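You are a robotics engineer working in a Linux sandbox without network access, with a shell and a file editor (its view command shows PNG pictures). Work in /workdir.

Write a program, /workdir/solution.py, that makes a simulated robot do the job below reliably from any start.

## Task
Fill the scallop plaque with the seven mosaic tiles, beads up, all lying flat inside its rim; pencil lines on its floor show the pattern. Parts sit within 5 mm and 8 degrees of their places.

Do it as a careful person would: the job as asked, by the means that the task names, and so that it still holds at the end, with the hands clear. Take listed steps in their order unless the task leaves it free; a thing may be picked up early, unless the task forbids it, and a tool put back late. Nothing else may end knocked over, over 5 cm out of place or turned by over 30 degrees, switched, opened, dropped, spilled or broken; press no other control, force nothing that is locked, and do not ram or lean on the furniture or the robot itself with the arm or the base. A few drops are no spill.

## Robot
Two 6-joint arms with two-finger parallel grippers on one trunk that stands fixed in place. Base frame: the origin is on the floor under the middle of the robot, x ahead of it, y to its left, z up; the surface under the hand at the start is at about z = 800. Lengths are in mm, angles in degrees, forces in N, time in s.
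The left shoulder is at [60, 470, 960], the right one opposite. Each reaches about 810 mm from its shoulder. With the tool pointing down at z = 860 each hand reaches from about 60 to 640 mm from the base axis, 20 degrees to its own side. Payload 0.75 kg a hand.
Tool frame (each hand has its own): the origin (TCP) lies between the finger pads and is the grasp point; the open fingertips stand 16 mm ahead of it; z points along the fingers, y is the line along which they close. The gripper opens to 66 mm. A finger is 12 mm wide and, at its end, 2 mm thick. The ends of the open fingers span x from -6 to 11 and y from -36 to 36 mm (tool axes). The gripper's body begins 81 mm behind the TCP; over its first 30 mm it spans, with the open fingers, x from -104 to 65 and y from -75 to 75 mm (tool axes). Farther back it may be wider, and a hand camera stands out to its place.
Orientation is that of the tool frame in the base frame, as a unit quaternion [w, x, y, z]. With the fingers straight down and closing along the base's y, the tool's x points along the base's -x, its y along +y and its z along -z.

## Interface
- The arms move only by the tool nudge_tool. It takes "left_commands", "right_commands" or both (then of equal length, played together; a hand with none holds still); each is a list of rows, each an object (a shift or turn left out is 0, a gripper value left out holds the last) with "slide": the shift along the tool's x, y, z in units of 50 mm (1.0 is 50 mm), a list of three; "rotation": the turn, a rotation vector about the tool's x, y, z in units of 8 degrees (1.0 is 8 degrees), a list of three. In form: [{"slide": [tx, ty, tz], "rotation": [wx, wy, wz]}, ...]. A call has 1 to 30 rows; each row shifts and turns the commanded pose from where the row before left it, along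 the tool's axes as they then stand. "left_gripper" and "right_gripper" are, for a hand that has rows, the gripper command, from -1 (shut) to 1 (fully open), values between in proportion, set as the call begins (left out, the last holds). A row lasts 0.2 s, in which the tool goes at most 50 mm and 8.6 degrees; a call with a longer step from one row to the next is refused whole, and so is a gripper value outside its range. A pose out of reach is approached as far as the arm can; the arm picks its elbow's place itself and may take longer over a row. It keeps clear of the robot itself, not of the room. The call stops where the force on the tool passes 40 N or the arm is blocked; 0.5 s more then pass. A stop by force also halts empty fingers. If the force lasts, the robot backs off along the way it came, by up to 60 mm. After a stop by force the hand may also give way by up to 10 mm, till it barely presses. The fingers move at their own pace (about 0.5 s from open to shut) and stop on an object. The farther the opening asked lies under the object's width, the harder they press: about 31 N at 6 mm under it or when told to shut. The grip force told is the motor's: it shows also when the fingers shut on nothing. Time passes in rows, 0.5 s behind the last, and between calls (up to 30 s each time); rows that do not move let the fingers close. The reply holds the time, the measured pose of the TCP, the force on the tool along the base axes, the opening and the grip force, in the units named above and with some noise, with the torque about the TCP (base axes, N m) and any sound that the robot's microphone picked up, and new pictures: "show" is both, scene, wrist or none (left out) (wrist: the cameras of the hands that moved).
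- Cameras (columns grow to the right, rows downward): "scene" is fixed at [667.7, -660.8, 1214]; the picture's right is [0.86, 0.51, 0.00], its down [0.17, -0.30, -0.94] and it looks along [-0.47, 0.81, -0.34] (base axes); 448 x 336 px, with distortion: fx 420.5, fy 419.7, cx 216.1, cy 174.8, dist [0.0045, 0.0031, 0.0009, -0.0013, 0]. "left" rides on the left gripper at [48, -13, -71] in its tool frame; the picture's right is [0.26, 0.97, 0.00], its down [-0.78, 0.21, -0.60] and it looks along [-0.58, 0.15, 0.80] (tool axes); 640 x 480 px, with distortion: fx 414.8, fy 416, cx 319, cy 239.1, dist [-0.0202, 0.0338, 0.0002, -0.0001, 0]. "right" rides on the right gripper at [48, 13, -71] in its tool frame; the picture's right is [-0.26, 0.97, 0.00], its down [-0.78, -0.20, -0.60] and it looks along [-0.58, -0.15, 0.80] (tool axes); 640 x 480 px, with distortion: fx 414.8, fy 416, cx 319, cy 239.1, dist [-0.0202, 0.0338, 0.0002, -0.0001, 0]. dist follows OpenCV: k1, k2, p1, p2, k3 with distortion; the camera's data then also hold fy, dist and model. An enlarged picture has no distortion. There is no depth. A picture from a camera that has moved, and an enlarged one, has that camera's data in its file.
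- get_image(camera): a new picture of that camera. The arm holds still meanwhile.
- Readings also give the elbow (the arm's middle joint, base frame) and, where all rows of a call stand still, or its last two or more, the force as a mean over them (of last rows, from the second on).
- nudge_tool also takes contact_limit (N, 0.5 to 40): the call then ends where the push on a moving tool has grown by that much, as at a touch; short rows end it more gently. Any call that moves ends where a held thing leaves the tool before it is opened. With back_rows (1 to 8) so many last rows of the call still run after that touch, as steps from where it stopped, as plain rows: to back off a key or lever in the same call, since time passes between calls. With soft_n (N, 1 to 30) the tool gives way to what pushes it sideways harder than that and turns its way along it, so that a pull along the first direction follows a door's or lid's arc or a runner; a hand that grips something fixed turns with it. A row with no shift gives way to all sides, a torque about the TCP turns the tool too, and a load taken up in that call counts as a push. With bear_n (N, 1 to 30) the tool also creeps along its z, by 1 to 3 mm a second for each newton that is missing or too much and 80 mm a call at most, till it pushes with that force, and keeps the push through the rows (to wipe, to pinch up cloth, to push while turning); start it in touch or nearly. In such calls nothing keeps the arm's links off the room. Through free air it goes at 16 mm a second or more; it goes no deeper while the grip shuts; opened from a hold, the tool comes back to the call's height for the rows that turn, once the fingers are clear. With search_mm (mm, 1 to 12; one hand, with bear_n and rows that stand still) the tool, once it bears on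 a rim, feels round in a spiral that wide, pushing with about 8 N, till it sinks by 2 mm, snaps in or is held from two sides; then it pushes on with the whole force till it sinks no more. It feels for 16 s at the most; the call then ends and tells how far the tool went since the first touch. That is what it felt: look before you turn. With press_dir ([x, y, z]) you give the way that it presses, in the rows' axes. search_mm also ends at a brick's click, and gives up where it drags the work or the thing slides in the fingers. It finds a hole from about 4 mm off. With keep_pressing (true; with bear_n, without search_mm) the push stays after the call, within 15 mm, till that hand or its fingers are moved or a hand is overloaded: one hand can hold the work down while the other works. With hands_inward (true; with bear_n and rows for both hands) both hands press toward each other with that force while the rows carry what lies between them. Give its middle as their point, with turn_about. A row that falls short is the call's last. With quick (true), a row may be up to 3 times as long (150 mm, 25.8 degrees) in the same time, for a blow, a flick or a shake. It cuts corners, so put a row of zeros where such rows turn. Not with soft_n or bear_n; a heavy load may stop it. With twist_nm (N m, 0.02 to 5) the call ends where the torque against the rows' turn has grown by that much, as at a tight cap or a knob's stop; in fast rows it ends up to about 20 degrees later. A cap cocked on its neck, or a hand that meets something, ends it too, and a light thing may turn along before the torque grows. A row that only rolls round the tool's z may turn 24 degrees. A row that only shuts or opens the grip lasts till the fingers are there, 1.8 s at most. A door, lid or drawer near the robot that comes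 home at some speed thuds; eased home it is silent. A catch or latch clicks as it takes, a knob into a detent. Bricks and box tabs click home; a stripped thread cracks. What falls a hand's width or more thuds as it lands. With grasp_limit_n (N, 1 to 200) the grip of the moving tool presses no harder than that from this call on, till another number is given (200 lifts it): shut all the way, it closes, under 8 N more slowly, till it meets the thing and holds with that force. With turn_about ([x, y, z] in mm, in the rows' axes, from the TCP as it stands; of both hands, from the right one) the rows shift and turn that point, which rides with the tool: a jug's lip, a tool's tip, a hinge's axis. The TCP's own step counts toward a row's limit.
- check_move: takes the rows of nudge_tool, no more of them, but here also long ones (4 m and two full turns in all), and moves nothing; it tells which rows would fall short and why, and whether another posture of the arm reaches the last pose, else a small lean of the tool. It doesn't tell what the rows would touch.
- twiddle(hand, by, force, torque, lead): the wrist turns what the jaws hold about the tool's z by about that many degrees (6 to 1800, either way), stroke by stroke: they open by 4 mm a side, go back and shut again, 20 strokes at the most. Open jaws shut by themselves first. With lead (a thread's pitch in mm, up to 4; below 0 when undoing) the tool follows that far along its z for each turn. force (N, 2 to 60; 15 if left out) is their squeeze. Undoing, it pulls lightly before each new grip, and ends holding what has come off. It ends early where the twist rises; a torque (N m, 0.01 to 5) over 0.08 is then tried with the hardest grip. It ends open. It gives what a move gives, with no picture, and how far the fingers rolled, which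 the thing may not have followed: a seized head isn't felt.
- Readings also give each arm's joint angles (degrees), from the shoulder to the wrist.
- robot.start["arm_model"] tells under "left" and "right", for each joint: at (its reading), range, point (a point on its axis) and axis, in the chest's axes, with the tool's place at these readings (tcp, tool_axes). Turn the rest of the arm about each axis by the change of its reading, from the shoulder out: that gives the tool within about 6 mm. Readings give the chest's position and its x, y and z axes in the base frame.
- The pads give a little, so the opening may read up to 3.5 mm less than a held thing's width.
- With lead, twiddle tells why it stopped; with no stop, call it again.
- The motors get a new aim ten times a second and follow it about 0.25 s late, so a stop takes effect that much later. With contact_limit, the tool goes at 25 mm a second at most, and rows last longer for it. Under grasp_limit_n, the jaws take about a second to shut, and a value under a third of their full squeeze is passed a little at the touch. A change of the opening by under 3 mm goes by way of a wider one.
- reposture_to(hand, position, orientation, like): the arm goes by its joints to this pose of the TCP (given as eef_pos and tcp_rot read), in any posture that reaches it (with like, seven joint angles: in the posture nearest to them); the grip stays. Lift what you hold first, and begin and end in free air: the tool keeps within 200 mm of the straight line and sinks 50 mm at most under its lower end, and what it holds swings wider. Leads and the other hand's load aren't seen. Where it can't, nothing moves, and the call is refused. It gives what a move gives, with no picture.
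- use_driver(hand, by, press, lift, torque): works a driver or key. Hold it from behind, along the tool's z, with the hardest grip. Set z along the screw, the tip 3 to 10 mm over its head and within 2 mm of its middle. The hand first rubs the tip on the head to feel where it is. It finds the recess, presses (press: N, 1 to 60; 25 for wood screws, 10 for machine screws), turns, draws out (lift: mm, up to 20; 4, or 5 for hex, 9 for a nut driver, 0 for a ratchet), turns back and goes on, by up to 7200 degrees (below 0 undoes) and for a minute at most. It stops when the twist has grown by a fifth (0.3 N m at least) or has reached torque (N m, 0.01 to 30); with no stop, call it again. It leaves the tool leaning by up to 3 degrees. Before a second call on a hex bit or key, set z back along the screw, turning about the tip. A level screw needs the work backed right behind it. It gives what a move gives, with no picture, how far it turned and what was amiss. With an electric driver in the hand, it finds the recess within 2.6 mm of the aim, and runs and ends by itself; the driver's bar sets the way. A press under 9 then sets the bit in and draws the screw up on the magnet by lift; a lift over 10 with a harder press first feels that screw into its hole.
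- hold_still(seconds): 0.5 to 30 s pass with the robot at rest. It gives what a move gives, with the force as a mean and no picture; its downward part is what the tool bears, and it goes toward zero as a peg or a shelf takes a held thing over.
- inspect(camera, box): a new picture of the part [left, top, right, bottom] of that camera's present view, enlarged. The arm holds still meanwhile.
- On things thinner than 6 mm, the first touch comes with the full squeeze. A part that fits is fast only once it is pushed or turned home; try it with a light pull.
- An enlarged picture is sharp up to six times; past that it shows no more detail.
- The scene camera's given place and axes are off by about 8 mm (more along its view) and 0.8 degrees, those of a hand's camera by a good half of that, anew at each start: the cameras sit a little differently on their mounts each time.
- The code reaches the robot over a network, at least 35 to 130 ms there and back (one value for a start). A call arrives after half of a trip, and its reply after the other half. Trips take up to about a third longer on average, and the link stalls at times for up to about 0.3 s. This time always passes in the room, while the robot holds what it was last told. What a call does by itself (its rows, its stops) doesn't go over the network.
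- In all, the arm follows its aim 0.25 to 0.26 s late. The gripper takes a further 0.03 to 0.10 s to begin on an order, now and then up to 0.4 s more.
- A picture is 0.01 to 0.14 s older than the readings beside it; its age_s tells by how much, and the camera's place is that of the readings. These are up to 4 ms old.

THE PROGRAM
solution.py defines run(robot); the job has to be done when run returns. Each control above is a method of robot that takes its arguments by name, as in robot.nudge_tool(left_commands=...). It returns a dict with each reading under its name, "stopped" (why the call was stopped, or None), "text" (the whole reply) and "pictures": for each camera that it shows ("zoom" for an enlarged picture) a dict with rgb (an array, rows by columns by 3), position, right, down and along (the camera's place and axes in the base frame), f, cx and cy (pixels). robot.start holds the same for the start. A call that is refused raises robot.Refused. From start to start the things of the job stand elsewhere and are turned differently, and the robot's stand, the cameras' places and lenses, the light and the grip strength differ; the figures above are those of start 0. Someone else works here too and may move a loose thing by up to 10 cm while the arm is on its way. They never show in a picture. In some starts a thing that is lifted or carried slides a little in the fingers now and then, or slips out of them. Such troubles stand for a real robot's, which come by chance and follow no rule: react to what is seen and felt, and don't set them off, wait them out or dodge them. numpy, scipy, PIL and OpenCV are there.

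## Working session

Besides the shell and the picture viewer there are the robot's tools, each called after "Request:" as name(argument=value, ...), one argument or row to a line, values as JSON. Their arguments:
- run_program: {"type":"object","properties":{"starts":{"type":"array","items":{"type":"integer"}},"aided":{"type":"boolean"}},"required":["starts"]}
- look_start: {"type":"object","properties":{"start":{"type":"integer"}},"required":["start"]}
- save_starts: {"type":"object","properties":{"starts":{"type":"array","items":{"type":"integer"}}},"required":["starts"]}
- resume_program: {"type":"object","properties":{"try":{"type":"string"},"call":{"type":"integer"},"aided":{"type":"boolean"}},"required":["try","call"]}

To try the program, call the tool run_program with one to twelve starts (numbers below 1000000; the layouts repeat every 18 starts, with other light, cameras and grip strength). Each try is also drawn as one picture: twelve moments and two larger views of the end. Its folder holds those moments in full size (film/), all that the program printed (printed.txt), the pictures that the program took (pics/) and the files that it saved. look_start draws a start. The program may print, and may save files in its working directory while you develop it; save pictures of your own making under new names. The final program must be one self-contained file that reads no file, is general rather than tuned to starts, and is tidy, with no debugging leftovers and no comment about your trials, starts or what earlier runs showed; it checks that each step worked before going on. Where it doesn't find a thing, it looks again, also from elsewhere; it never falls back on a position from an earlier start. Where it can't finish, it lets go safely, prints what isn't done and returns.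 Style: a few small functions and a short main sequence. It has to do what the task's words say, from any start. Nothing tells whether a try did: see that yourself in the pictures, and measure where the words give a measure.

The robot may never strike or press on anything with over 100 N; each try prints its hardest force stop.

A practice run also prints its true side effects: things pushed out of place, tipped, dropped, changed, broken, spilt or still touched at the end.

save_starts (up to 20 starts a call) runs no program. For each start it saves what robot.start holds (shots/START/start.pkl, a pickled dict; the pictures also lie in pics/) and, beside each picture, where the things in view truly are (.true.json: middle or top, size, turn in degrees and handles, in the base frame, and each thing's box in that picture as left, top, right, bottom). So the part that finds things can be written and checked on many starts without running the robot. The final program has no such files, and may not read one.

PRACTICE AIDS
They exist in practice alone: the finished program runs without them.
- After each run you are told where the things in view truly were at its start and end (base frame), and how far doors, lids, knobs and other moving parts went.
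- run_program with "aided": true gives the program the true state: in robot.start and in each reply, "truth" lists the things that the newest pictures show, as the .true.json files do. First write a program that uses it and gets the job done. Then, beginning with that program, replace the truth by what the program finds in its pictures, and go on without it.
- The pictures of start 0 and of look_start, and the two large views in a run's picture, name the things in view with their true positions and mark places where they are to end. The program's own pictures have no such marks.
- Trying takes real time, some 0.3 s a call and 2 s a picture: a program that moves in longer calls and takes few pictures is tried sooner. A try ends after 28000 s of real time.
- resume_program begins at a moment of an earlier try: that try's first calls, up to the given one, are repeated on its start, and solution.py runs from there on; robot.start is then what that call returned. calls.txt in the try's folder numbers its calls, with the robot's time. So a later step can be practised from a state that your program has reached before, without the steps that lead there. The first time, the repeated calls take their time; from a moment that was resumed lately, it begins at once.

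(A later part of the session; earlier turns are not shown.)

```bash
cd /workdir; for s in 0 7 9 3; do echo == $s; grep -E "ROUTE|ENTRY|INSERT|LAID|SETBACK|TOUCH|TEXT" runs/013_start$s/trace.txt | cut -c1-250 | awk '/INSERT/{printf "%s ", $NF; next} {print}' | head -70; done
```

```text
== 0
[12 28] ROUTE yellow [398.4  12.7 793.5   2.1   1.1  38.5] 23 cost 3.1 left 270 -9 None
[29 52] SETBACK the fingers do not get round the bead of the yellow tile
[29 52] ROUTE yellow [406.8   9.  799.4   0.9   1.8  41.9] 23 cost 4.0 left 300 -9 None
[46 72] ENTRY yellow [ 0.   3.1 -0. ] clear 2.71
True [74 104] LAID yellow [ 0.4 -0.7  0.2] -0.1;
[74 104] ROUTE teal [ 305.2 -136.   795.5    2.     3.3  -22.1] 28 cost 6.5 right 60 0 [300.  10. 800.   0.   0.   0.]
[79 116] SETBACK the teal tile is not where it was
[82 121] ROUTE teal [ 300.5 -213.4  796.5    1.8    2.1  -26.7] 44 cost 6.6 right 120 0 [300.  10. 800.   0.   0.   0.]
[112 161] TOUCH True
[115 166] ROUTE teal [301.   11.2 801.6   0.5  -0.1   0.2] 44 cost 2.5 left 225 0 None
[134 194] ENTRY teal [ 2.6  3.  -0.5] clear 1.78
True [162 225] LAID yellow [ 0.3 -0.7  0.2] -0.1; teal [-0.4  0.5  0.2] 0.2;
[162 225] ROUTE blue [400.1 362.6 800.5  -0.6   1.4 -19.7] 47 cost 2.3 left 345 0 None
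[177 245] ENTRY blue [-2.9  4.2  0.3] clear 1.55
True [206 278] LAID yellow [ 0.4 -0.6  0.2] 0.0; teal [-0.3  0.7  0. ] 0.1; blue [ 0.6 -0.2  0.1] 0.1;
[206 278] ROUTE purple [ 444.  -138.6  783.7    1.9    2.    -1.4] 67 cost 7.3 right 45 0 [300.  10. 800.   0.   0.   0.]
[237 324] TOUCH True
[240 329] ROUTE purple [301.3  12.3 802.1   0.7  -0.3   0.2] 67 cost 3.2 left 225 0 None
[257 356] ENTRY purple [ 6.9 -0.4 -1.1] clear 1.48
True [285 388] LAID yellow [ 0.2 -0.6  0.1] 0.1; teal [-0.2  0.4  0.3] 0.3; blue [ 0.6 -0.2  0.1] 0.1; purple [-0.8 -0.   0.4] 0.1;
[285 388] ROUTE orange [376.  428.2 802.3  -2.    0.5   3.4] 71 cost 2.2 left 15 0 None
[300 411] ENTRY orange [-4.7  0.6  0.1] clear 1.87
True [328 444] LAID yellow [ 0.4 -0.5  0.2] 0.1; teal [-0.3  0.5  0.3] 0.2; blue [ 0.4 -0.5 -0. ] 0.1; purple [-0.8  0.1  0.4] 0.0; orange [ 1.6 -1.   0.1] -0.3;
[328 444] ROUTE green [293.7 292.3 797.8  -1.9   0.5   4.2] 71 cost 2.6 left 30 0 None
[343 465] ENTRY green [ 0.3 -1.8  0.1] clear 1.81
True [371 498] LAID yellow [ 0.4 -0.5  0.2] 0.1; teal [-0.3  0.7  0.3] 0.1; blue [ 0.4 -0.5 -0. ] 0.1; purple [-0.7  0.2  0.3] -0.0; orange [ 1.5 -1.   0.1] -0.3; green [-0.6 -0.5  0. ] 1.0;
[371 498] ROUTE pink [524.6 442.6 794.9  -0.3   2.3  67.3] 74 cost 2.8 left 270 0 None
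[386 520] ENTRY pink [-0.2 -0.6  0.1] clear 0.90
True [414 555] LAID yellow [ 0.4 -0.5  0.2] 0.1; teal [-0.3  0.6  0.2] 0.1; blue [ 0.5 -0.5 -0. ] 0.1; purple [-0.7  0.2  0.3] 0.0; orange [ 1.5 -1.1  0. ] -0.2; green [-0.7 -0.6  0.1] 0.7; pink [-0.8 -0.3  0.1] 0.6;
== 7
[19 44] ROUTE yellow [ 263.5 -157.9  795.2    0.7   -3.2  173.1] 31 cost 4.1 right 330 0 None
[37 69] ENTRY yellow [ 0.   3.1 -0. ] clear 2.71
True [65 103] LAID yellow [-0.5 -0.3 -0.5] 0.2;
[65 103] ROUTE teal [ 317.4 -246.1  771.2    1.4    1.4  -70. ] 31 cost 2.4 right 150 0 None
[80 124] ENTRY teal [ 3.4  4.9 -1.2] clear 1.53
True [108 156] LAID yellow [-0.4 -0.4 -0. ] 0.2; teal [ 0.1 -0.7 -0.2] 0.2;
[108 156] ROUTE blue [415.7 270.1 797.2   2.2   2.3 -54.9] 40 cost 5.6 left 345 -17 None
[124 182] ENTRY blue [-2.7  3.5  0.2] clear 1.62
True [153 216] LAID yellow [ 0.1 -0.4  0.1] 0.3; teal [ 0.3 -1.   0.2] 0.2; blue [ 0.9 -0.6 -0.2] -0.4;
[153 216] ROUTE purple [ 371.3 -200.1  797.6    2.9   -1.2   70.2] 42 cost 6.6 right 315 17 None
[170 241] ENTRY purple [ 3.9 -1.  -0.3] clear 1.80
True [198 275] LAID yellow [-0.1 -0.6  0.3] 0.0; teal [ 0.3 -1.2 -0. ] 0.2; blue [ 0.5 -0.4 -0. ] 0.1; purple [-0.2  0.6  0. ] 0.1;
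[198 275] ROUTE orange [464.4 382.3 801.8   3.2  -0.9  81. ] 48 cost 3.8 left 345 -9 None
[214 300] ENTRY orange [-4.5  0.5 -0. ] clear 1.90
True [242 334] LAID yellow [ 0.1 -0.7  0.2] -0.1; teal [ 0.4 -1.3  0.1] 0.2; blue [ 0.7 -1.1 -0.3] -0.7; purple [-0.   0.5 -0.2] 0.2; orange [ 2.  -1.7 -0.1] -0.3;
[242 334] ROUTE green [310.1 192.4 800.7   1.7   1.8 -84.4] 45 cost 2.8 left 30 0 None
[257 354] ENTRY green [ 0.9 -2.  -0.1] clear 1.79
True [286 390] LAID yellow [-0.  -0.7  0.3] -0.0; teal [ 0.5 -1.3 -0. ] 0.2; blue [ 0.5 -0.9 -0.3] -0.4; purple [-0.   0.5 -0.2] 0.2; orange [ 1.9 -1.7 -0.3] -0.2; green [-0.1  0.5  0. ] 0.3;
[286 390] ROUTE pink [245.2 331.1 811.    2.2  -0.9  74.7] 56 cost 3.6 left 270 0 None
[301 411] ENTRY pink [ 0.4 -0.3  0.2] clear 0.84
True [331 450] LAID yellow [ 0.  -0.7  0.1] -0.0; teal [-0.  -0.8  0.3] 0.1; blue [ 0.6 -0.9 -0.2] -0.3; purple [-0.   0.4 -0.1] 0.3; orange [ 2.  -1.6 -0.2] -0.3; green [-0.2  0.4  0.2] 0.3; pink [ 0.8 -0.6 -0.3] 0.8;
== 9
[22 54] ROUTE yellow [410.4 -60.7 798.    1.1  -0.5 125.5] 50 cost 9.0 right 345 -9 [390.  10. 800.   0.   0.  60.]
[58 101] TOUCH True
[61 106] ROUTE yellow [389.    8.6 803.   -0.3   0.6  60. ] 50 cost 3.9 left 315 0 None
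[80 132] ENTRY yellow [ 0.   3.1 -0. ] clear 2.71
True [108 163] LAID yellow [-0.2 -0.5 -0.3] 0.2;
[108 163] ROUTE teal [ 348.2 -155.9  798.7    1.7   -0.6  103. ] 62 cost 9.0 right 300 -9 [390.  10. 800.   0.   0. 120.]
[139 206] TOUCH True
[142 210] ROUTE teal [391.7  11.6 802.2  -0.3  -0.7 120. ] 62 cost 4.4 left 120 0 None
[159 235] ENTRY teal [ 3.1  4.2 -0.9] clear 1.62
False True [195 274] LAID yellow [-0.2 -0.4 -0.1] 0.3; teal [-0.7  0.1 -0. ] 0.1;
[195 274] ROUTE blue [451.4 110.8 795.8   2.3   4.7 100.5] 65 cost 3.3 left 315 0 None
[210 293] ENTRY blue [-2.8  3.9  0.2] clear 1.58
True [238 326] LAID yellow [-0.  -0.4 -0.2] 0.3; teal [-0.6  0.1  0.1] 0.1; blue [0.9 0.2 0. ] -0.2;
[238 326] ROUTE purple [259.  -14.9 803.2   1.4   2.   66.3] 73 cost 3.5 left 120 0 None
[253 345] ENTRY purple [ 5.5 -0.6 -0.7] clear 1.59
True [281 379] LAID yellow [-0.2 -0.4 -0.1] 0.3; teal [-0.5 -0.4  0.2] -0.0; blue [0.7 0.2 0. ] -0.0; purple [-1.4 -1.  -0. ] -0.2;
[281 379] ROUTE orange [443.8 237.5 791.4  -1.6   3.1  10.3] 79 cost 2.3 left 15 0 None
[296 398] ENTRY orange [-5.3  0.9  0. ] clear 1.79
True [324 429] LAID yellow [-0.2 -0.3  0. ] 0.4; teal [-0.5 -0.3  0.2] 0.0; blue [ 0.7 -0.2  0. ] 0.1; purple [-1.4 -1.  -0. ] -0.1; orange [ 1.5 -0.9  0. ] -0.3;
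[324 429] ROUTE green [323.6 386.8 793.1   1.8   3.2  75.2] 87 cost 3.4 left 15 0 None
[339 452] ENTRY green [-0.2 -1.9 -0. ] clear 2.09
True [367 485] LAID yellow [-0.2 -0.3  0. ] 0.4; teal [-0.6 -0.3  0.5] -0.2; blue [ 0.7 -0.2 -0. ] 0.1; purple [-1.3 -1.  -0. ] -0.1; orange [ 1.5 -0.9  0. ] -0.3; green [1.  0.4 0.1] -0.0;
[367 485] ROUTE pink [ 223.2  329.8  798.9   -4.1    1.2 -118.8] 88 cost 3.2 left 30 0 None
[382 506] ENTRY pink [ 0.2 -0.2 -0. ] clear 1.00
True [410 537] LAID yellow [-0.2 -0.3  0.1] 0.3; teal [-0.5 -0.3  0.2] 0.1; blue [ 0.7 -0.2  0.1] -0.0; purple [-1.4 -1.   0. ] -0.1; orange [ 1.5 -0.9 -0. ] -0.2; green [1.  0.5 0.1] -0.1; pink [ 0.4 -0.8  0. ] 0.3;
== 3
[11 21] ROUTE yellow [426.7 -77.8 795.5  -2.1   0.3  11. ] 9 cost 16.4 right 45 0 [ 450. -170.  800.    0.    0.  -30.]
[16 30] SETBACK the yellow tile is not where it was
[20 36] ROUTE yellow [474.1 -75.7 796.   -2.5   0.3   7.2] 19 cost 14.6 left 300 -30 [510. 490. 800.   0.   0.  30.]
[61 96] TOUCH False
[61 96] SETBACK no table was felt
[62 99] SETBACK the left arm does not reach there
[78 121] TOUCH True
[81 126] ROUTE yellow [452.7 369.3 800.1  -0.3  -0.5  -0.3] 10 cost 3.2 left 0 0 None
[97 144] ENTRY yellow [ 0.   3.1 -0. ] clear 2.71
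True [126 178] LAID yellow [-1.8  1.6  0.2] 0.3;
[126 178] ROUTE teal [ 422.5 -276.6  805.5   -3.9   -0.2  146.7] 13 cost 14.8 right 180 0 [ 390. -110.  800.    0.    0.  -60.]
[158 228] TOUCH True
[161 232] ROUTE teal [ 392.1 -108.1  800.3    0.9   -0.1  -59.9] 13 cost 10.2 left 165 24 None
[179 257] SETBACK the fingers do not get round the bead of the teal tile
[179 257] ROUTE teal [ 383.5 -108.3  801.1   -0.    -2.4  -62.2] 13 cost 9.4 left 165 24 None
[197 276] SETBACK the fingers do not get round the bead of the teal tile
[197 276] ROUTE teal [ 388.  -116.3  801.    -0.    -2.3  -62.4] 13 cost 11.5 left 165 24 None
[215 297] ENTRY teal [ 4.8  8.  -3.5] clear 1.18
True [243 328] LAID yellow [-0.2  0.1  1.8] -0.1; teal [ 0.6 -0.9 -0.2] 0.1;
[243 328] ROUTE blue [608.4  33.1 791.1  -2.4   0.5 -89.9] 13 cost 17.9 left 60 -35 None
[259 349] ENTRY blue [-3.   4.5  1.7] clear 1.58
True [287 382] LAID yellow [-0.1 -0.3  1.3] -0.1; teal [ 0.7 -0.9 -0.2] 0.1; blue [-0.2  0.8 -0.6] 0.5;
[287 382] ROUTE purple [ 539.2 -245.2  802.4   -0.8    3.5  136.9] 17 cost 14.9 right 180 0 [ 390. -110.  800.    0.    0.  -60.]
[319 430] TOUCH True
[322 435] ROUTE purple [ 391.1 -107.1  800.6    1.    -0.1  -60. ] 17 cost 10.0 left 165 24 None
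[340 462] ENTRY purple [ 4.2 -0.9 -0.3] clear 1.76
True [369 495] LAID yellow [-0.2 -0.3  1.3] -0.1; teal [ 0.6 -1.   0. ] 0.0; blue [-0.2  0.8 -0.7] 0.5; purple [ 1.2 -1.5  0.7] 0.2;
[369 495] ROUTE orange [563.7 334.3 804.8  -0.8  -0.8 113.1] 20 cost 10.9 left 300 0 [510. 370. 800.   0.   0. -30.]
[400 539] TOUCH True
[403 544] ROUTE orange [512.1 370.3 800.7   0.2  -0.7 -30. ] 20 cost 6.1 left 45 -17 None
[419 563] ENTRY orange [-6.8  1.6 -0.3] clear 1.64
True [447 597] LAID yellow [-0.1 -0.3  0.4] -0.1; teal [ 0.8 -0.8  0.4] -0.1; blue [-0.5 -1.1  0.4] 0.1; purple [ 1.1 -1.4  1. ] 0.1; orange [-3.1 -1.5 -0.2] 0.3;
[447 597] ROUTE green [423.6 246.7 804.   -2.2   1.  174.8] 27 cost 7.7 left 195 17 None
[464 619] ENTRY green [-0.4  0.7 -0. ] clear -0.61
False False False False False False False False False False [552 714] SETBACK the green tile does not go in
[569 740] TOUCH True
[572 744] ROUTE green [ 420.9  249.   799.1    0.8   -1.1 -120.2] 27 cost 4.9 left 60 -9 None
[588 765] ENTRY green [-0.4  0.7 -0. ] clear -0.61
False False False False False False False False False False [676 860] SETBACK the green tile does not go in
[693 885] TOUCH True
[696 890] ROUTE green [425.6 244.9 801.4   0.3  -0.9 -90. ] 27 cost 6.1 left 30 -17 None
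[712 908] ENTRY green [-0.4  0.7 -0. ] clear -0.61
False False False False False False False False False False [800 1004] SETBACK the green tile does not go in
[816 1028] TOUCH True
[819 1032] ROUTE green [428.4 246.2 802.3   0.4  -0.7 -89.7] 27 cost 6.4 left 75 -17 None
[835 1051] ENTRY green [-0.4  0.7 -0. ] clear -0.61
False False False False False False False False False False [923 1144] SETBACK the green tile does not go in
[938 1166] TOUCH True
[941 1171] ROUTE green [430.3 241.6 802.8   0.3  -0.6 -90. ] 27 cost 7.5 left 30 -17 None
[957 1189] ENTRY green [-0.4  0.7 -0. ] clear -0.61
False False False False False False False False False False [1045 1282] SETBACK the green tile does not go in
[1061 1306] TOUCH True
[1064 1310] ROUTE green [434.5 242.6 802.6   0.   -1.  -60.2] 27 cost 7.1 left 270 17 None
[1079 1329] ENTRY green [-0.4  0.7 -0. ] clear -0.61
False False False False False False False False False False [1167 1424] SETBACK the green tile does not go in
[1184 1450] TOUCH True
[1187 1454] ROUTE green [436.3 237.6 800.7  -0.2  -0.6 -30.1] 27 cost 7.6 left 90 -17 None
[1203 1476] ENTRY green [-0.4  0.7 -0. ] clear -0.61
[1205 1479] SETBACK the plaque is not where it was
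[1220 1503] TOUCH True
```

View /workdir/runs/013_start3/film.png

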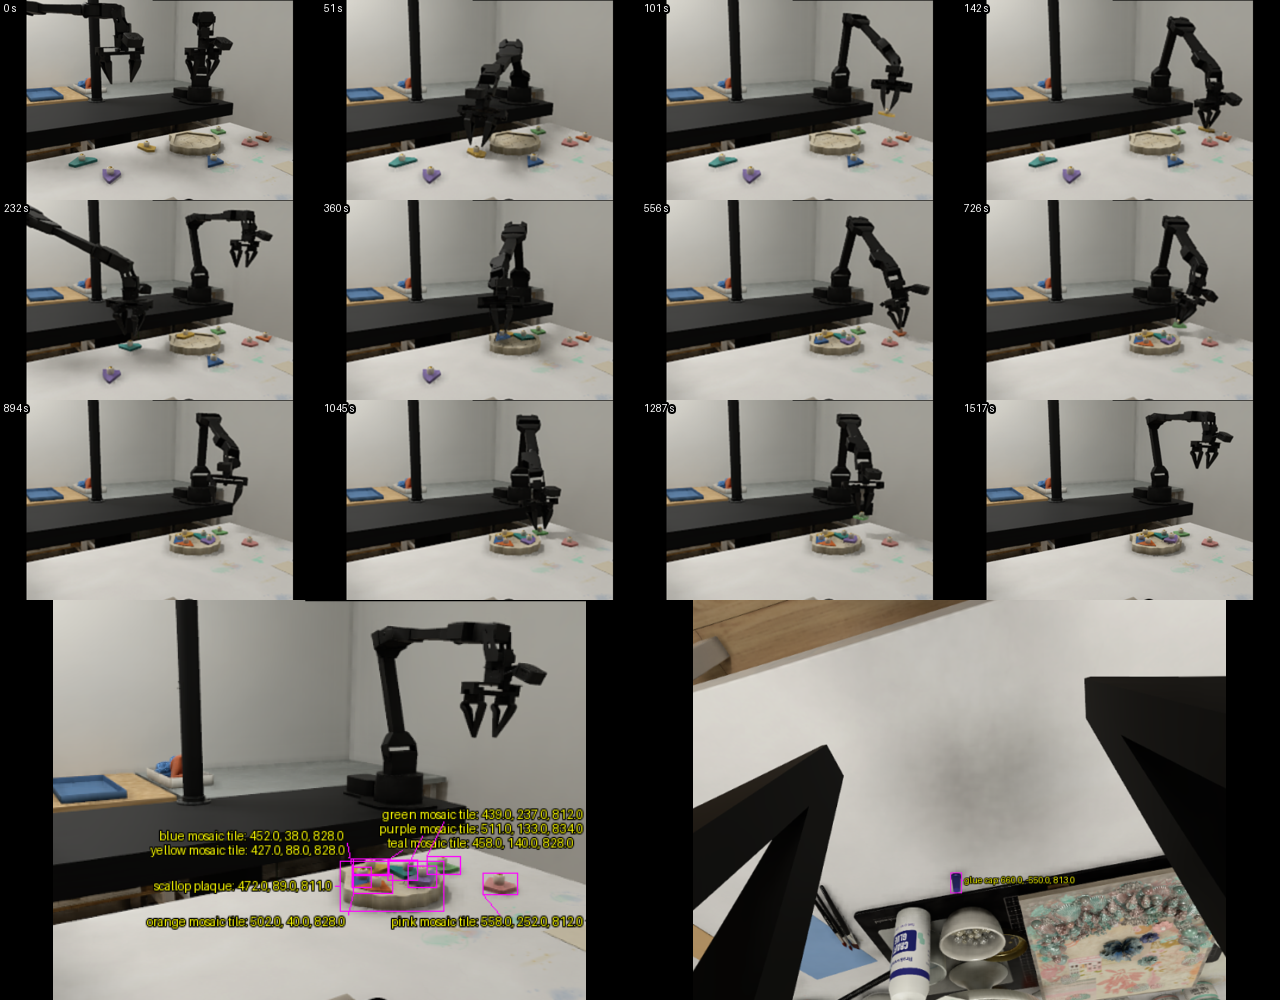

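```bash
cd /workdir; f() { awk -v a=$2 -v b=$3 '{n=substr($1,2)+0} n>=a && n<=b' runs/$1/trace.txt | cut -c1-200; }; f 013_start3 0 24; echo ...; f 013_start3 33 82
```

```text
[0 0]  locate plaque [476.6  77.9 802.9   1.2  -1.3 -92.4] [(np.float64(0.92), 563)]
[0 0]  locate orange [563.7 334.3 804.8  -0.8  -0.8 113.1] [(np.float64(0.76), 162)]
[0 0]  locate green [423.6 246.7 804.   -2.2   1.  174.8] [(np.float64(0.85), 143)]
[0 0]  locate pink [565.5 245.6 805.3   0.3  -1.3 -75.1] [(np.float64(0.84), 140)]
[0 0]  locate yellow [426.7 -77.8 795.5  -2.1   0.3  11. ] [(np.float64(0.84), 149)]
[0 0]  locate blue [608.4  33.1 791.1  -2.4   0.5 -89.9] [(np.float64(0.8), 84)]
[0 0]  locate purple [ 539.2 -245.2  802.4   -0.8    3.5  136.9] [(np.float64(0.8), 141)]
[3 10]       step r [ 330. -470. 1040.] err [-1.7  0.4  1.9] [ 0.2 -0.5 -0.2] droop [0.0, -0.8, -0.3, -0.1, 0.0, -0.0] 66.0
[4 13]       step l [ 357.4   82.6 1060.2] err [-0.4  0.3  0.6] [0.1 0.3 0.2] droop [-0.0, -1.4, 0.1, 0.1, -0.4, 0.1] 66.0
[6 16]       step l [ 320.4  159.6 1071.2] err [-1.5 -0.  -3.8] [ 0.2  0.1 -0.1] droop [0.0, -1.3, -0.8, 0.1, 0.1, 0.1] 66.0
[8 18]       step l [ 252.8   74.4 1060.2] err [-0.2 -1.   0.6] [-0.3 -0.2  0.1] droop [0.1, -1.3, -0.8, 0.0, 0.2, 0.2] 66.0
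[9 18]  locate teal [ 422.5 -276.6  805.5   -3.9   -0.2  146.7] [(np.float64(0.76), 156)]
[10 21]       step l [ 280.5  309.7 1071.2] err [-0.4 -1.2  5.1] [-0.3 -0.5 -0.1] droop [0.2, -1.2, -0.2, 0.0, -0.1, 0.2] 66.0
[11 21] ROUTE yellow [426.7 -77.8 795.5  -2.1   0.3  11. ] 9 cost 16.4 right 45 0 [ 450. -170.  800.    0.    0.  -30.]
[12 24]       step l [ 330.  470. 1040.] err [-1.2  0.7  2.7] [ 0.1 -0.8 -0.2] droop [0.2, -0.6, -0.3, -0.0, 0.0, 0.1] 66.0
[13 28]       step r [415.4 -90.4 916.7] err [ 0.4 -0.5 -2.7] [-0.3  0.1  0.1] droop [0.0, -1.0, -0.3, -0.0, 0.0, -0.0] 66.0
[14 28]  locate yellow [424.7 -72.3 798.   -3.    0.2  11.2] [(np.float64(0.83), 149)]
[15 30]       step r [426.3 -68.4 858.4] err [ 0.5 -0.7 -2.2] [-0.   0.3 -0.1] droop [0.1, -1.1, -0.2, -0.1, -0.0, 0.0] 66.0
[16 30] SETBACK the yellow tile is not where it was
[17 32]       step r [426.7 -69.3 887. ] err [-1.2 -1.4 -9.2] [-0.9  0.8 -0.1] droop [0.1, -1.9, -0.2, -0.1, -0.1, -0.0] 66.0
[18 34]       step r [426.7 -69.3 887. ] err [-0.4 -0.6 -2.6] [-0.1  0.2  0.3] droop [0.1, -1.9, -0.4, -0.2, -0.0, 0.1] 66.0
[19 36]       step r [ 382.8 -134.4 1060.2] err [-0.3  1.8  4.3] [ 0.2 -0.6 -0.1] droop [0.0, -1.9, 0.3, -0.1, -0.1, -0.0] 66.0
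[20 36]  locate yellow [474.1 -75.7 796.   -2.5   0.3   7.2] [(np.float64(0.81), 149)]
[20 36] ROUTE yellow [474.1 -75.7 796.   -2.5   0.3   7.2] 19 cost 14.6 left 300 -30 [510. 490. 800.   0.   0.  30.]
[21 41]       step r [ 330. -470. 1040.] err [-4.7  1.2  2.7] [-0.1 -1.   0.1] droop [-0.2, -0.5, -0.4, -0.0, 0.0, -0.1] 66.0
[22 45]       step l [431.8 -15.3 889.9] err [ 0.1  1.2 -7.3] [ 0.5  0.4 -0.2] droop [0.1, -1.0, -0.3, 0.1, 0.0, -0.2] 66.0
[23 45]  locate yellow [470.4 -63.8 804.    0.3  -1.4   4.6] [(np.float64(0.75), 132)]
[24 48]       step l [468.4 -62.1 866.1] err [ 0.1  1.9 -3.4] [0.6 0.3 0.2] droop [0.1, -1.1, -0.3, -0.0, -0.2, -0.1] 66.0
...
[35 59]       step l [466.9 -62.1 893.7] err [  0.6   0.2 -11.7] [1.  0.8 0.4] droop [0.1, -2.7, 0.5, 0.0, -0.6, 0.1] 16.4
[36 60]       step l [466.9 -62.1 893.7] err [-1.6  2.  -2.5] [0.2 0.2 0.1] droop [0.1, -2.4, -0.6, -0.0, -0.2, 0.1] 16.4
[37 60]  hold yellow bead [ 5.2 13.4] axis -29.7 yaw 62.3 0.73
[38 65]       step l [508.  490.7 892.8] err [3.5 1.9 9.1] [ 0.6 -1.4 -0.1] droop [0.0, -1.7, -0.5, -0.1, -0.1, 0.1] 16.4
[39 65]  hold yellow bead [ 6.  14.3] axis -30.1 yaw 60.7 0.67
[40 67]       step l [508.1 490.7 873.9] err [1.4 0.9 4.5] [ 0.5 -0.8  0.1] droop [0.1, -1.3, -0.5, -0.2, 0.1, 0.1] 16.4
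[41 68]       step l [508.1 490.7 864.9] err [0.  0.2 1.6] [-0.  -0.2  0.2] droop [0.0, -1.2, -0.5, -0.2, 0.1, 0.2] 16.4
[42 70]       step l [508.1 490.7 857.9] err [-0.6  0.1  1.2] [-0.  -0.2  0.2] droop [0.0, -1.1, -0.6, -0.1, 0.1, 0.1] 16.4
[43 71]       step l [508.1 490.7 856.1] err [1.6 0.6 1.6] [ 0.2 -0.5  0.1] droop [0.0, -1.1, -0.6, -0.1, 0.1, 0.1] 16.4
[44 72]       step l [508.1 490.7 853.1] err [-0.1  0.4  0.2] [ 0.2 -0.1 -0. ] droop [0.0, -1.1, -0.6, -0.1, 0.1, 0.1] 16.4
[45 74]       step l [508.1 490.7 850.1] err [0.2 0.6 0.3] [ 0.2 -0.  -0. ] droop [0.0, -1.1, -0.6, -0.1, 0.1, 0.1] 16.4
[46 75]       step l [508.1 490.7 847.1] err [-0.3  0.3 -0.5] [ 0.3 -0.3 -0.1] droop [0.0, -1.1, -0.6, -0.1, 0.1, 0.1] 16.4
[47 77]       step l [508.1 490.7 844.1] err [ 1.2 -0.4  1.2] [ 0.1 -0.3 -0.3] droop [0.0, -1.1, -0.6, -0.1, 0.1, 0.1] 16.4
[48 78]       step l [508.1 490.7 841.1] err [0.5 0.  0.3] [ 0.  -0.2 -0.2] droop [0.0, -1.1, -0.6, -0.1, 0.1, 0.1] 16.4
[49 80]       step l [508.1 490.7 838.1] err [-0.2  0.5 -1. ] [0.2 0.  0.2] droop [0.0, -1.1, -0.6, -0.1, 0.1, 0.1] 16.4
[50 81]       step l [508.1 490.7 835.1] err [ 0.4 -0.3  0.5] [ 0.  -0.2 -0.1] droop [0.0, -1.1, -0.6, -0.1, 0.1, 0.1] 16.4
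[51 82]       step l [508.1 490.7 832.1] err [1.2 0.8 2.1] [ 0.  -0.5 -0.4] droop [0.0, -1.1, -0.6, -0.1, 0.1, 0.1] 16.4
[52 84]       step l [508.1 490.7 829.1] err [0.8 0.5 0.7] [ 0.1 -0.2 -0. ] droop [0.0, -1.1, -0.6, -0.1, 0.1, 0.1] 16.4
[53 85]       step l [508.1 490.7 826.1] err [0.2 0.4 0.6] [ 0.  -0.1  0. ] droop [0.0, -1.1, -0.6, -0.1, 0.1, 0.1] 16.4
[54 87]       step l [508.1 490.7 823.1] err [1.1 0.3 0.9] [ 0.  -0.2 -0.2] droop [0.0, -1.1, -0.6, -0.1, 0.1, 0.1] 16.4
[55 88]       step l [508.1 490.7 820.1] err [0.2 0.1 0.9] [-0.  -0.3 -0.1] droop [0.0, -1.1, -0.6, -0.1, 0.1, 0.1] 16.4
[56 89]       step l [508.1 490.7 817.1] err [1.1 1.  1.9] [ 0.1 -0.3 -0. ] droop [0.0, -1.1, -0.6, -0.1, 0.1, 0.1] 16.4
[57 91]       step l [508.1 490.7 814.1] err [0.5 0.7 2.6] [ 0.2 -0.1 -0.1] droop [0.0, -1.1, -0.6, -0.1, 0.1, 0.1] 16.4
[58 92]       step l [508.1 490.7 811.1] err [0.1 0.4 0.5] [ 0.1 -0.1 -0.1] droop [0.0, -1.1, -0.6, -0.1, 0.1, 0.1] 16.4
[59 94]       step l [508.1 490.7 808.1] err [0.5 0.5 0.5] [ 0.1  0.  -0.1] droop [0.0, -1.1, -0.6, -0.1, 0.1, 0.1] 16.4
[60 95]       step l [508.1 490.7 805.1] err [0.  0.5 0.4] [ 0.1 -0.1 -0.2] droop [0.0, -1.1, -0.6, -0.1, 0.1, 0.1] 16.4
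[61 96]       step l [508.1 490.7 802.1] err [0.  0.1 0.1] [ 0.1 -0.1 -0.2] droop [0.0, -1.1, -0.6, -0.1, 0.1, 0.1] 16.4
[61 96] TOUCH False
[61 96] SETBACK no table was felt
[62 99]       step l [508.1 490.8 887. ] err [1.2 0.3 0.5] [ 0.1  0.1 -0.5] droop [0.0, -1.2, -0.3, -0.2, -0.1, 0.1] 16.4
[62 99] SETBACK the left arm does not reach there
[63 101]       step l [448.6 371.5 893.9] err [-2.  -1.1 -0.9] [0.  0.1 0.1] droop [0.1, -1.1, -0.5, -0.2, -0.0, 0.1] 16.4
[64 101]  hold yellow bead [ 5.9 14.5] axis -30.2 yaw 61.0 0.69
[65 103]       step l [448.6 371.7 874.1] err [-0.3  0.2 -0.3] [ 0.4 -0.4  0.1] droop [0.2, -1.0, -0.7, -0.2, 0.5, 0.2] 16.4
[66 104]       step l [448.6 371.7 865.1] err [-0.4 -0.2  1. ] [-0.1 -0.1 -0.2] droop [0.1, -1.0, -0.7, -0.1, 0.4, 0.0] 16.4
[67 106]       step l [448.6 371.7 858.1] err [0.7 0.  0.7] [ 0.  -0.1  0. ] droop [0.2, -0.9, -0.6, -0.2, 0.4, 0.1] 16.4
[68 107]       step l [448.6 371.7 855.8] err [0.6 0.1 0.4] [ 0.  -0.1 -0.1] droop [0.2, -0.9, -0.6, -0.2, 0.4, 0.1] 16.4
[69 108]       step l [448.6 371.7 852.8] err [ 0.7 -0.1  0. ] [ 0.  -0.1  0. ] droop [0.2, -0.9, -0.6, -0.2, 0.4, 0.1] 16.4
[70 110]       step l [448.6 371.7 849.8] err [ 0.9 -0.1 -0.3] [ 0.  -0.1  0. ] droop [0.2, -0.9, -0.6, -0.2, 0.4, 0.1] 16.4
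[71 111]       step l [448.6 371.7 846.8] err [ 0.3 -0.3  0.5] [ 0.  -0.1  0. ] droop [0.2, -0.9, -0.6, -0.2, 0.4, 0.1] 16.4
[72 112]       step l [448.6 371.7 843.8] err [0.4 0.4 1.1] [ 0.  -0.1 -0.1] droop [0.2, -0.9, -0.6, -0.2, 0.4, 0.1] 16.4
[73 114]       step l [448.6 371.7 840.8] err [0.5 1.  0.1] [ 0.  -0.1  0. ] droop [0.2, -0.9, -0.6, -0.2, 0.4, 0.1] 16.4
[74 115]       step l [448.6 371.7 837.8] err [0.4 0.6 0.8] [-0.1 -0.1  0.3] droop [0.2, -0.9, -0.6, -0.2, 0.4, 0.1] 16.4
[75 117]       step l [448.6 371.7 834.8] err [-0.6  0.5 -0.4] [-0.   0.4  0.1] droop [0.2, -0.9, -0.6, -0.2, 0.4, 0.1] 16.4
[76 118]       step l [448.6 371.7 831.8] err [-0.3 -0.3  1.2] [-0.3  0.2 -0.3] droop [0.2, -0.9, -0.6, -0.2, 0.4, 0.1] 16.4
[77 120]       step l [448.6 371.7 828.8] err [ 0.6 -0.5  3.5] [-0.4 -0.1 -0.1] droop [0.2, -0.9, -0.6, -0.2, 0.4, 0.1] 16.4
[78 121]       step l [448.6 371.7 825.8] err [ 2.2 -0.8  5.9] [-0.5 -0.5 -0. ] droop [0.2, -0.9, -0.6, -0.2, 0.4, 0.1] 16.4
[78 121] TOUCH True
[79 122]       step l [450.8 370.9 831.7] err [0.2 0.2 0.4] [ 0.2 -0.  -0.2] droop [0.2, -0.9, -0.6, -0.2, 0.4, 0.1] 16.4
[81 126]       step l [451.7 370.9 867.7] err [ 0.4 -1.1  1.1] [-0.4 -0.3 -0.2] droop [0.1, -0.9, -0.6, 0.3, 0.3, -0.5] 33.5
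[81 126] ROUTE yellow [452.7 369.3 800.1  -0.3  -0.5  -0.3] 10 cost 3.2 left 0 0 None
[82 127]       step l [452.1 369.8 887. ] err [ 0.3 -0.1 -0.3] [-0.   0.1 -0.1] droop [0.1, -1.0, -0.6, 0.3, 0.3, -0.5] 33.5
```

```bash
cd /workdir; f() { awk -v a=$2 -v b=$3 '{n=substr($1,2)+0} n>=a && n<=b' runs/$1/trace.txt | cut -c1-200; }; f 013_start3 419 447; echo ...; f 013_start3 1187 1210; echo; f 013_start3 161 179
```

```text
[419 563]  hold orange bead [ 2.6 10.2] axis -16.7 yaw -46.1 0.67
[419 563] ENTRY orange [-6.8  1.6 -0.3] clear 1.64
[420 567]       step l [502.5  36.3 895.6] err [ 1.  -0.8 -1.2] [-0.1  0.1 -0.4] droop [0.0, -1.2, -0.4, -0.1, -0.1, 0.1] 16.4
[421 567]   track orange [ 0.6  7.9 49.   0.5 -0.7 -3.8] clear -7.0 0.20 273 bead [ 2.8 10.8] axis -17.0 yaw -50.3 0.71
[422 570]       step l [496.7  36.3 884.8] err [-0.8  0.9 -7. ] [ 0.3  0.6 -0.1] droop [0.0, -1.7, -0.5, 0.1, 0.0, -0.0] 16.4
[423 570]   track orange [-1.1 -0.3 32.3 -0.5  0.4 -0.2] clear 1.4 0.82 283 bead [ 2.7 10.8] axis -17.0 yaw -50.5 0.70
[424 572]       step l [496.5  36.4 875.3] err [ 0.1 -0.3 -0.1] [ 0.2 -0.1 -0.1] droop [0.0, -1.7, -0.3, 0.0, -0.1, -0.0] 16.4
[425 572]   track orange [-0.3  0.8 29.7  0.1  0.1 -0.1] clear 1.0 0.82 266 bead [ 2.7 10.9] axis -17.0 yaw -50.5 0.68
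[426 574]       step l [496.4  36.3 868.4] err [-1.2  0.6 -1.3] [-0.1  0.1  0.3] droop [0.1, -0.9, -1.0, 0.0, 0.3, 0.2] 16.4
[427 574]   track orange [-0.4 -0.5 21.7 -0.1 -0.1  0.1] clear 1.1 0.82 270 bead [ 2.7 10.8] axis -17.0 yaw -50.6 0.62
[428 576]       step l [496.4  36.6 862.1] err [-0.4  0.1 -2.3] [ 0.1 -0.   0.1] droop [0.1, -1.0, -1.4, -0.0, 0.3, 0.3] 16.4
[429 576]   track orange [-0.3  0.3 14.6 -0.1  0.1 -0.1] clear 1.4 0.83 285 bead [ 2.8 10.7] axis -17.1 yaw -50.8 0.57
[430 579]       step l [496.4  36.6 857.7] err [ 0.7 -1.2  2.2] [ 0.  -0.1 -0.1] droop [0.1, -1.9, 0.1, -0.1, 0.1, 0.3] 16.4
[431 579]   track orange [ 0.7  1.3 14.5  0.1 -0.1 -0.1] clear 0.2 0.82 280 bead [ 2.8 10.7] axis -17.1 yaw -50.8 0.58
[432 581]       step l [496.5  36.7 854.2] err [-2.4  2.2 -2.9] [ 0.6  0.4 -0.1] droop [0.2, -1.9, -0.3, -0.1, -0.0, 0.3] 16.4
[433 581]   track orange [-2.6 -1.3  5.8 -0.   0.2 -0.3] clear 0.4 0.83 280 bead [ 2.6 11. ] axis -16.5 yaw -50.8 0.59
[434 583]       step l [496.   36.4 850.1] err [-0.1  0.5  4.6] [-0.  -0.   0.2] droop [0.2, -1.9, -0.3, -0.1, -0.0, 0.3] 16.4
[435 583]   track orange [-0.6  0.3  9.4 -0.  -0.   0.4] clear 1.6 0.81 265 bead [ 2.8 10.8] axis -16.7 yaw -50.7 0.66
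[436 585]       step l [496.3  36.6 847.1] err [-1.6 -0.2  1.8] [-0.3 -0.  -0.1] droop [0.2, -1.9, -0.3, -0.1, -0.0, 0.3] 16.4
[437 585]   track orange [ 1.   1.3  2.4  1.  -1.1 -1.2] clear -0.2 0.81 302 bead [ 1.5 12.4] axis -15.5 yaw -51.7 0.56
[437 585] INSERT orange True
[437 585] SNUG orange [ 1.9 -0.7 -0.2]
[438 587]       step l [492.1  28.5 847.5] err [0.  1.5 5. ] [-0.3 -0.4  0.1] droop [0.2, -1.9, -0.3, -0.1, -0.0, 0.3] 16.4
[439 587]   track orange [-1.7  4.4  2.8 -5.7  4.2  3.6] clear -2.7 0.74 304 bead [-2.5 17.1] axis -23.1 yaw -49.7 0.63
[440 589]       step l [485.6  31.8 848.3] err [2.6 1.3 0.9] [-0.2 -0.2  0.5] droop [0.2, -1.9, -0.3, -0.1, -0.0, 0.3] 16.4
[441 589]   track orange [-1.6  6.8 -1.1  0.4 -1.1  0.8] clear -5.0 0.68 299 bead [-3.1 18.2] axis -22.5 yaw -50.3 0.50
[442 592]       step l [488.6  33.3 849. ] err [-0.3  0.3  0.2] [ 0.   0.  -0.1] droop [0.2, -1.9, -0.3, -0.1, -0.0, 0.3] 16.4
[444 595]       step l [488.2  33.6 884.4] err [-0.8  0.5 -2.7] [0.1 0.3 0. ] droop [0.2, -1.9, -0.3, -0.0, -0.0, 0.3] 34.4
[445 597]       step l [ 429.8  121.6 1023. ] err [ 0.8 -0.2  0.1] [-0.2  0.1  0.2] droop [0.1, -2.0, -0.2, 0.0, -0.0, 0.3] 66.0
[447 597]  locate plaque [478.7  79.7 801.4   1.8  -1.  -92.6] [(np.float64(0.83), 1338)]
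[447 597] LAID yellow [-0.1 -0.3  0.4] -0.1; teal [ 0.8 -0.8  0.4] -0.1; blue [-0.5 -1.1  0.4] 0.1; purple [ 1.1 -1.4  1. ] 0.1; orange [-3.1 -1.5 -0.2] 0.3;
[447 597] ROUTE green [423.6 246.7 804.   -2.2   1.  174.8] 27 cost 7.7 left 195 17 None
...
[1187 1454]       step l [434.1 234.2 861.3] err [-0.3 -0.2 -0.4] [ 0.3  0.2 -0.1] droop [0.3, -1.0, -0.7, 0.1, 0.2, 0.2] 33.5
[1187 1454] ROUTE green [436.3 237.6 800.7  -0.2  -0.6 -30.1] 27 cost 7.6 left 90 -17 None
[1188 1457]       step l [433.8 234.  887. ] err [ 0.6 -0.5 -1.6] [ 0.  0. -0.] droop [0.3, -1.1, -0.7, 0.1, 0.3, 0.2] 33.5
[1189 1462]       step l [410.  194.6 910.8] err [0.6 1.3 1. ] [ 0.3  0.  -0.2] droop [0.2, -1.1, -0.7, 0.1, 0.2, 0.1] 65.4
[1190 1462]  locate green [439.7 236.5 800.4  -0.8  -1.6 -30.1] [(np.float64(0.83), 140)]
[1191 1465]       step l [439.  237.  862.2] err [0.8 0.1 1.1] [-0.3 -0.3 -0.2] droop [0.2, -1.0, -0.8, 0.0, 0.4, -0.0] 65.4
[1193 1466]       step l [436.1 238.2 849.4] err [-0.3 -0.1 -0.1] [-0.3 -0.2  0.2] droop [0.2, -1.0, -0.9, 0.1, 0.6, 0.1] 33.5
[1195 1468]       step l [435.7 238.  839.6] err [ 1.1 -0.7  1.8] [-0.4 -0.2  0.1] droop [0.1, -0.9, -0.5, 0.1, 0.6, 0.1] 33.5
[1197 1470]       step l [435.7 238.2 832.8] err [-2.6  2.2 -1.5] [0.3 0.3 0.3] droop [0.2, -0.9, -0.8, 0.1, 0.5, 0.1] 33.5
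[1199 1472]       step l [435.2 237.8 828.8] err [-0.2  0.1  1. ] [0.2 0.1 0.1] droop [0.2, -0.9, -0.7, 0.1, 0.3, 0.1] 33.5
[1202 1476]       step l [437.  236.6 891.6] err [-0.9  1.2 -2.5] [0.5 0.2 0.2] droop [0.2, -1.0, -0.8, 0.0, 0.3, 0.3] 16.4
[1203 1476]  hold green bead [ 3.4 11. ] axis -16.4 yaw -90.1 0.69
[1203 1476] ENTRY green [-0.4  0.7 -0. ] clear -0.61
[1204 1479]       step l [514.3  73.7 897.7] err [-2.3  1.  -1.5] [0.2 0.2 0.2] droop [0.3, -0.9, -1.3, 0.0, 0.3, 0.5] 16.4
[1205 1479] SETBACK the plaque is not where it was
[1206 1484]       step l [436.4 237.1 890. ] err [ 1.  -1.8  1.5] [ 0.  -0.1 -0.1] droop [0.3, -0.9, -1.0, -0.0, 0.2, 0.5] 16.4
[1207 1484]  hold green bead [ 3.5 11. ] axis -16.5 yaw -90.1 0.64
[1208 1486]       step l [436.3 237.1 870. ] err [ 0.7 -0.9  1.6] [-0.2 -0.3 -0. ] droop [0.4, -0.9, -1.0, -0.1, 0.2, 0.5] 16.4
[1209 1487]       step l [436.3 237.1 861. ] err [ 0.2 -0.4  1.1] [-0.2 -0.2 -0. ] droop [0.3, -0.8, -1.0, -0.0, 0.3, 0.5] 16.4
[1210 1489]       step l [436.3 237.1 854. ] err [-0.2 -0.5 -0.9] [ 0.1  0.2 -0.1] droop [0.4, -0.9, -1.0, -0.0, 0.3, 0.5] 16.4

[161 232]       step r [ 390.4 -105.7  860.8] err [-0.2 -0.3 -4.1] [-0.4  0.2 -0. ] droop [-0.0, -1.6, -0.3, 0.2, -0.1, -0.0] 33.8
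[161 232] ROUTE teal [ 392.1 -108.1  800.3    0.9   -0.1  -59.9] 13 cost 10.2 left 165 24 None
[162 234]       step r [ 390.2 -106.   887. ] err [ 0.3  0.3 -1.6] [0.1 0.1 0. ] droop [-0.0, -1.6, -0.3, 0.1, -0.0, 0.0] 33.8
[163 239]       step r [ 330. -470. 1040.] err [-2.6 -0.1  5. ] [-0.2 -1.1 -0.1] droop [-0.1, -0.5, -0.4, 0.2, -0.0, -0.1] 65.7
[164 244]       step l [384.6 -86.1 920.4] err [ 1.7 -2.2 -4.6] [-0.  -0.2 -0.1] droop [0.1, -1.6, 0.4, -0.0, -0.2, 0.1] 65.4
[165 244]  locate teal [ 390.  -111.8  800.8    0.2   -2.4  -62.1] [(np.float64(0.86), 156)]
[166 246]       step l [ 387.5 -104.8  860.3] err [ 1.7  1.8 -3.3] [ 0.7  0.3 -0. ] droop [0.0, -2.1, 1.1, -0.1, -1.0, 0.1] 65.4
[168 248]       step l [ 384.9 -103.1  847.2] err [ -0.9   2.9 -10.8] [0.7 0.6 0. ] droop [-0.0, -2.5, 0.5, 0.0, -0.7, 0.0] 33.5
[170 250]       step l [ 383.8 -102.9  837.5] err [-0.8  1.9 -3.6] [0.4 0.2 0.1] droop [0.0, -2.5, 0.2, -0.0, -0.7, 0.1] 33.5
[172 252]       step l [ 383.7 -102.8  830.6] err [ 1.7 -1.7  2.8] [-0.9 -0.7  0.2] droop [0.0, -0.5, -1.1, -0.1, 0.6, 0.1] 33.5
[174 254]       step l [ 383.6 -103.   826.6] err [ 1.  -0.2 -2.4] [ 0.2  0.  -0.2] droop [-0.0, -0.8, -0.6, -0.1, 0.5, -0.0] 33.5
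[176 256]       step l [ 383.4 -102.9  826.4] err [-0.1  0.4 -1.9] [ 0.2  0.1 -0. ] droop [-0.0, -0.9, -0.6, -0.0, 0.5, -0.1] 33.5
[178 257]       step l [ 382.  -101.9  826.4] err [ 0.5  0.7 -1.8] [ 0.2  0.  -0.1] droop [-0.1, -1.0, -0.6, -0.1, 0.5, -0.1] 33.5
[179 257] SETBACK the fingers do not get round the bead of the teal tile
[179 257] ROUTE teal [ 383.5 -108.3  801.1   -0.    -2.4  -62.2] 13 cost 9.4 left 165 24 None
```

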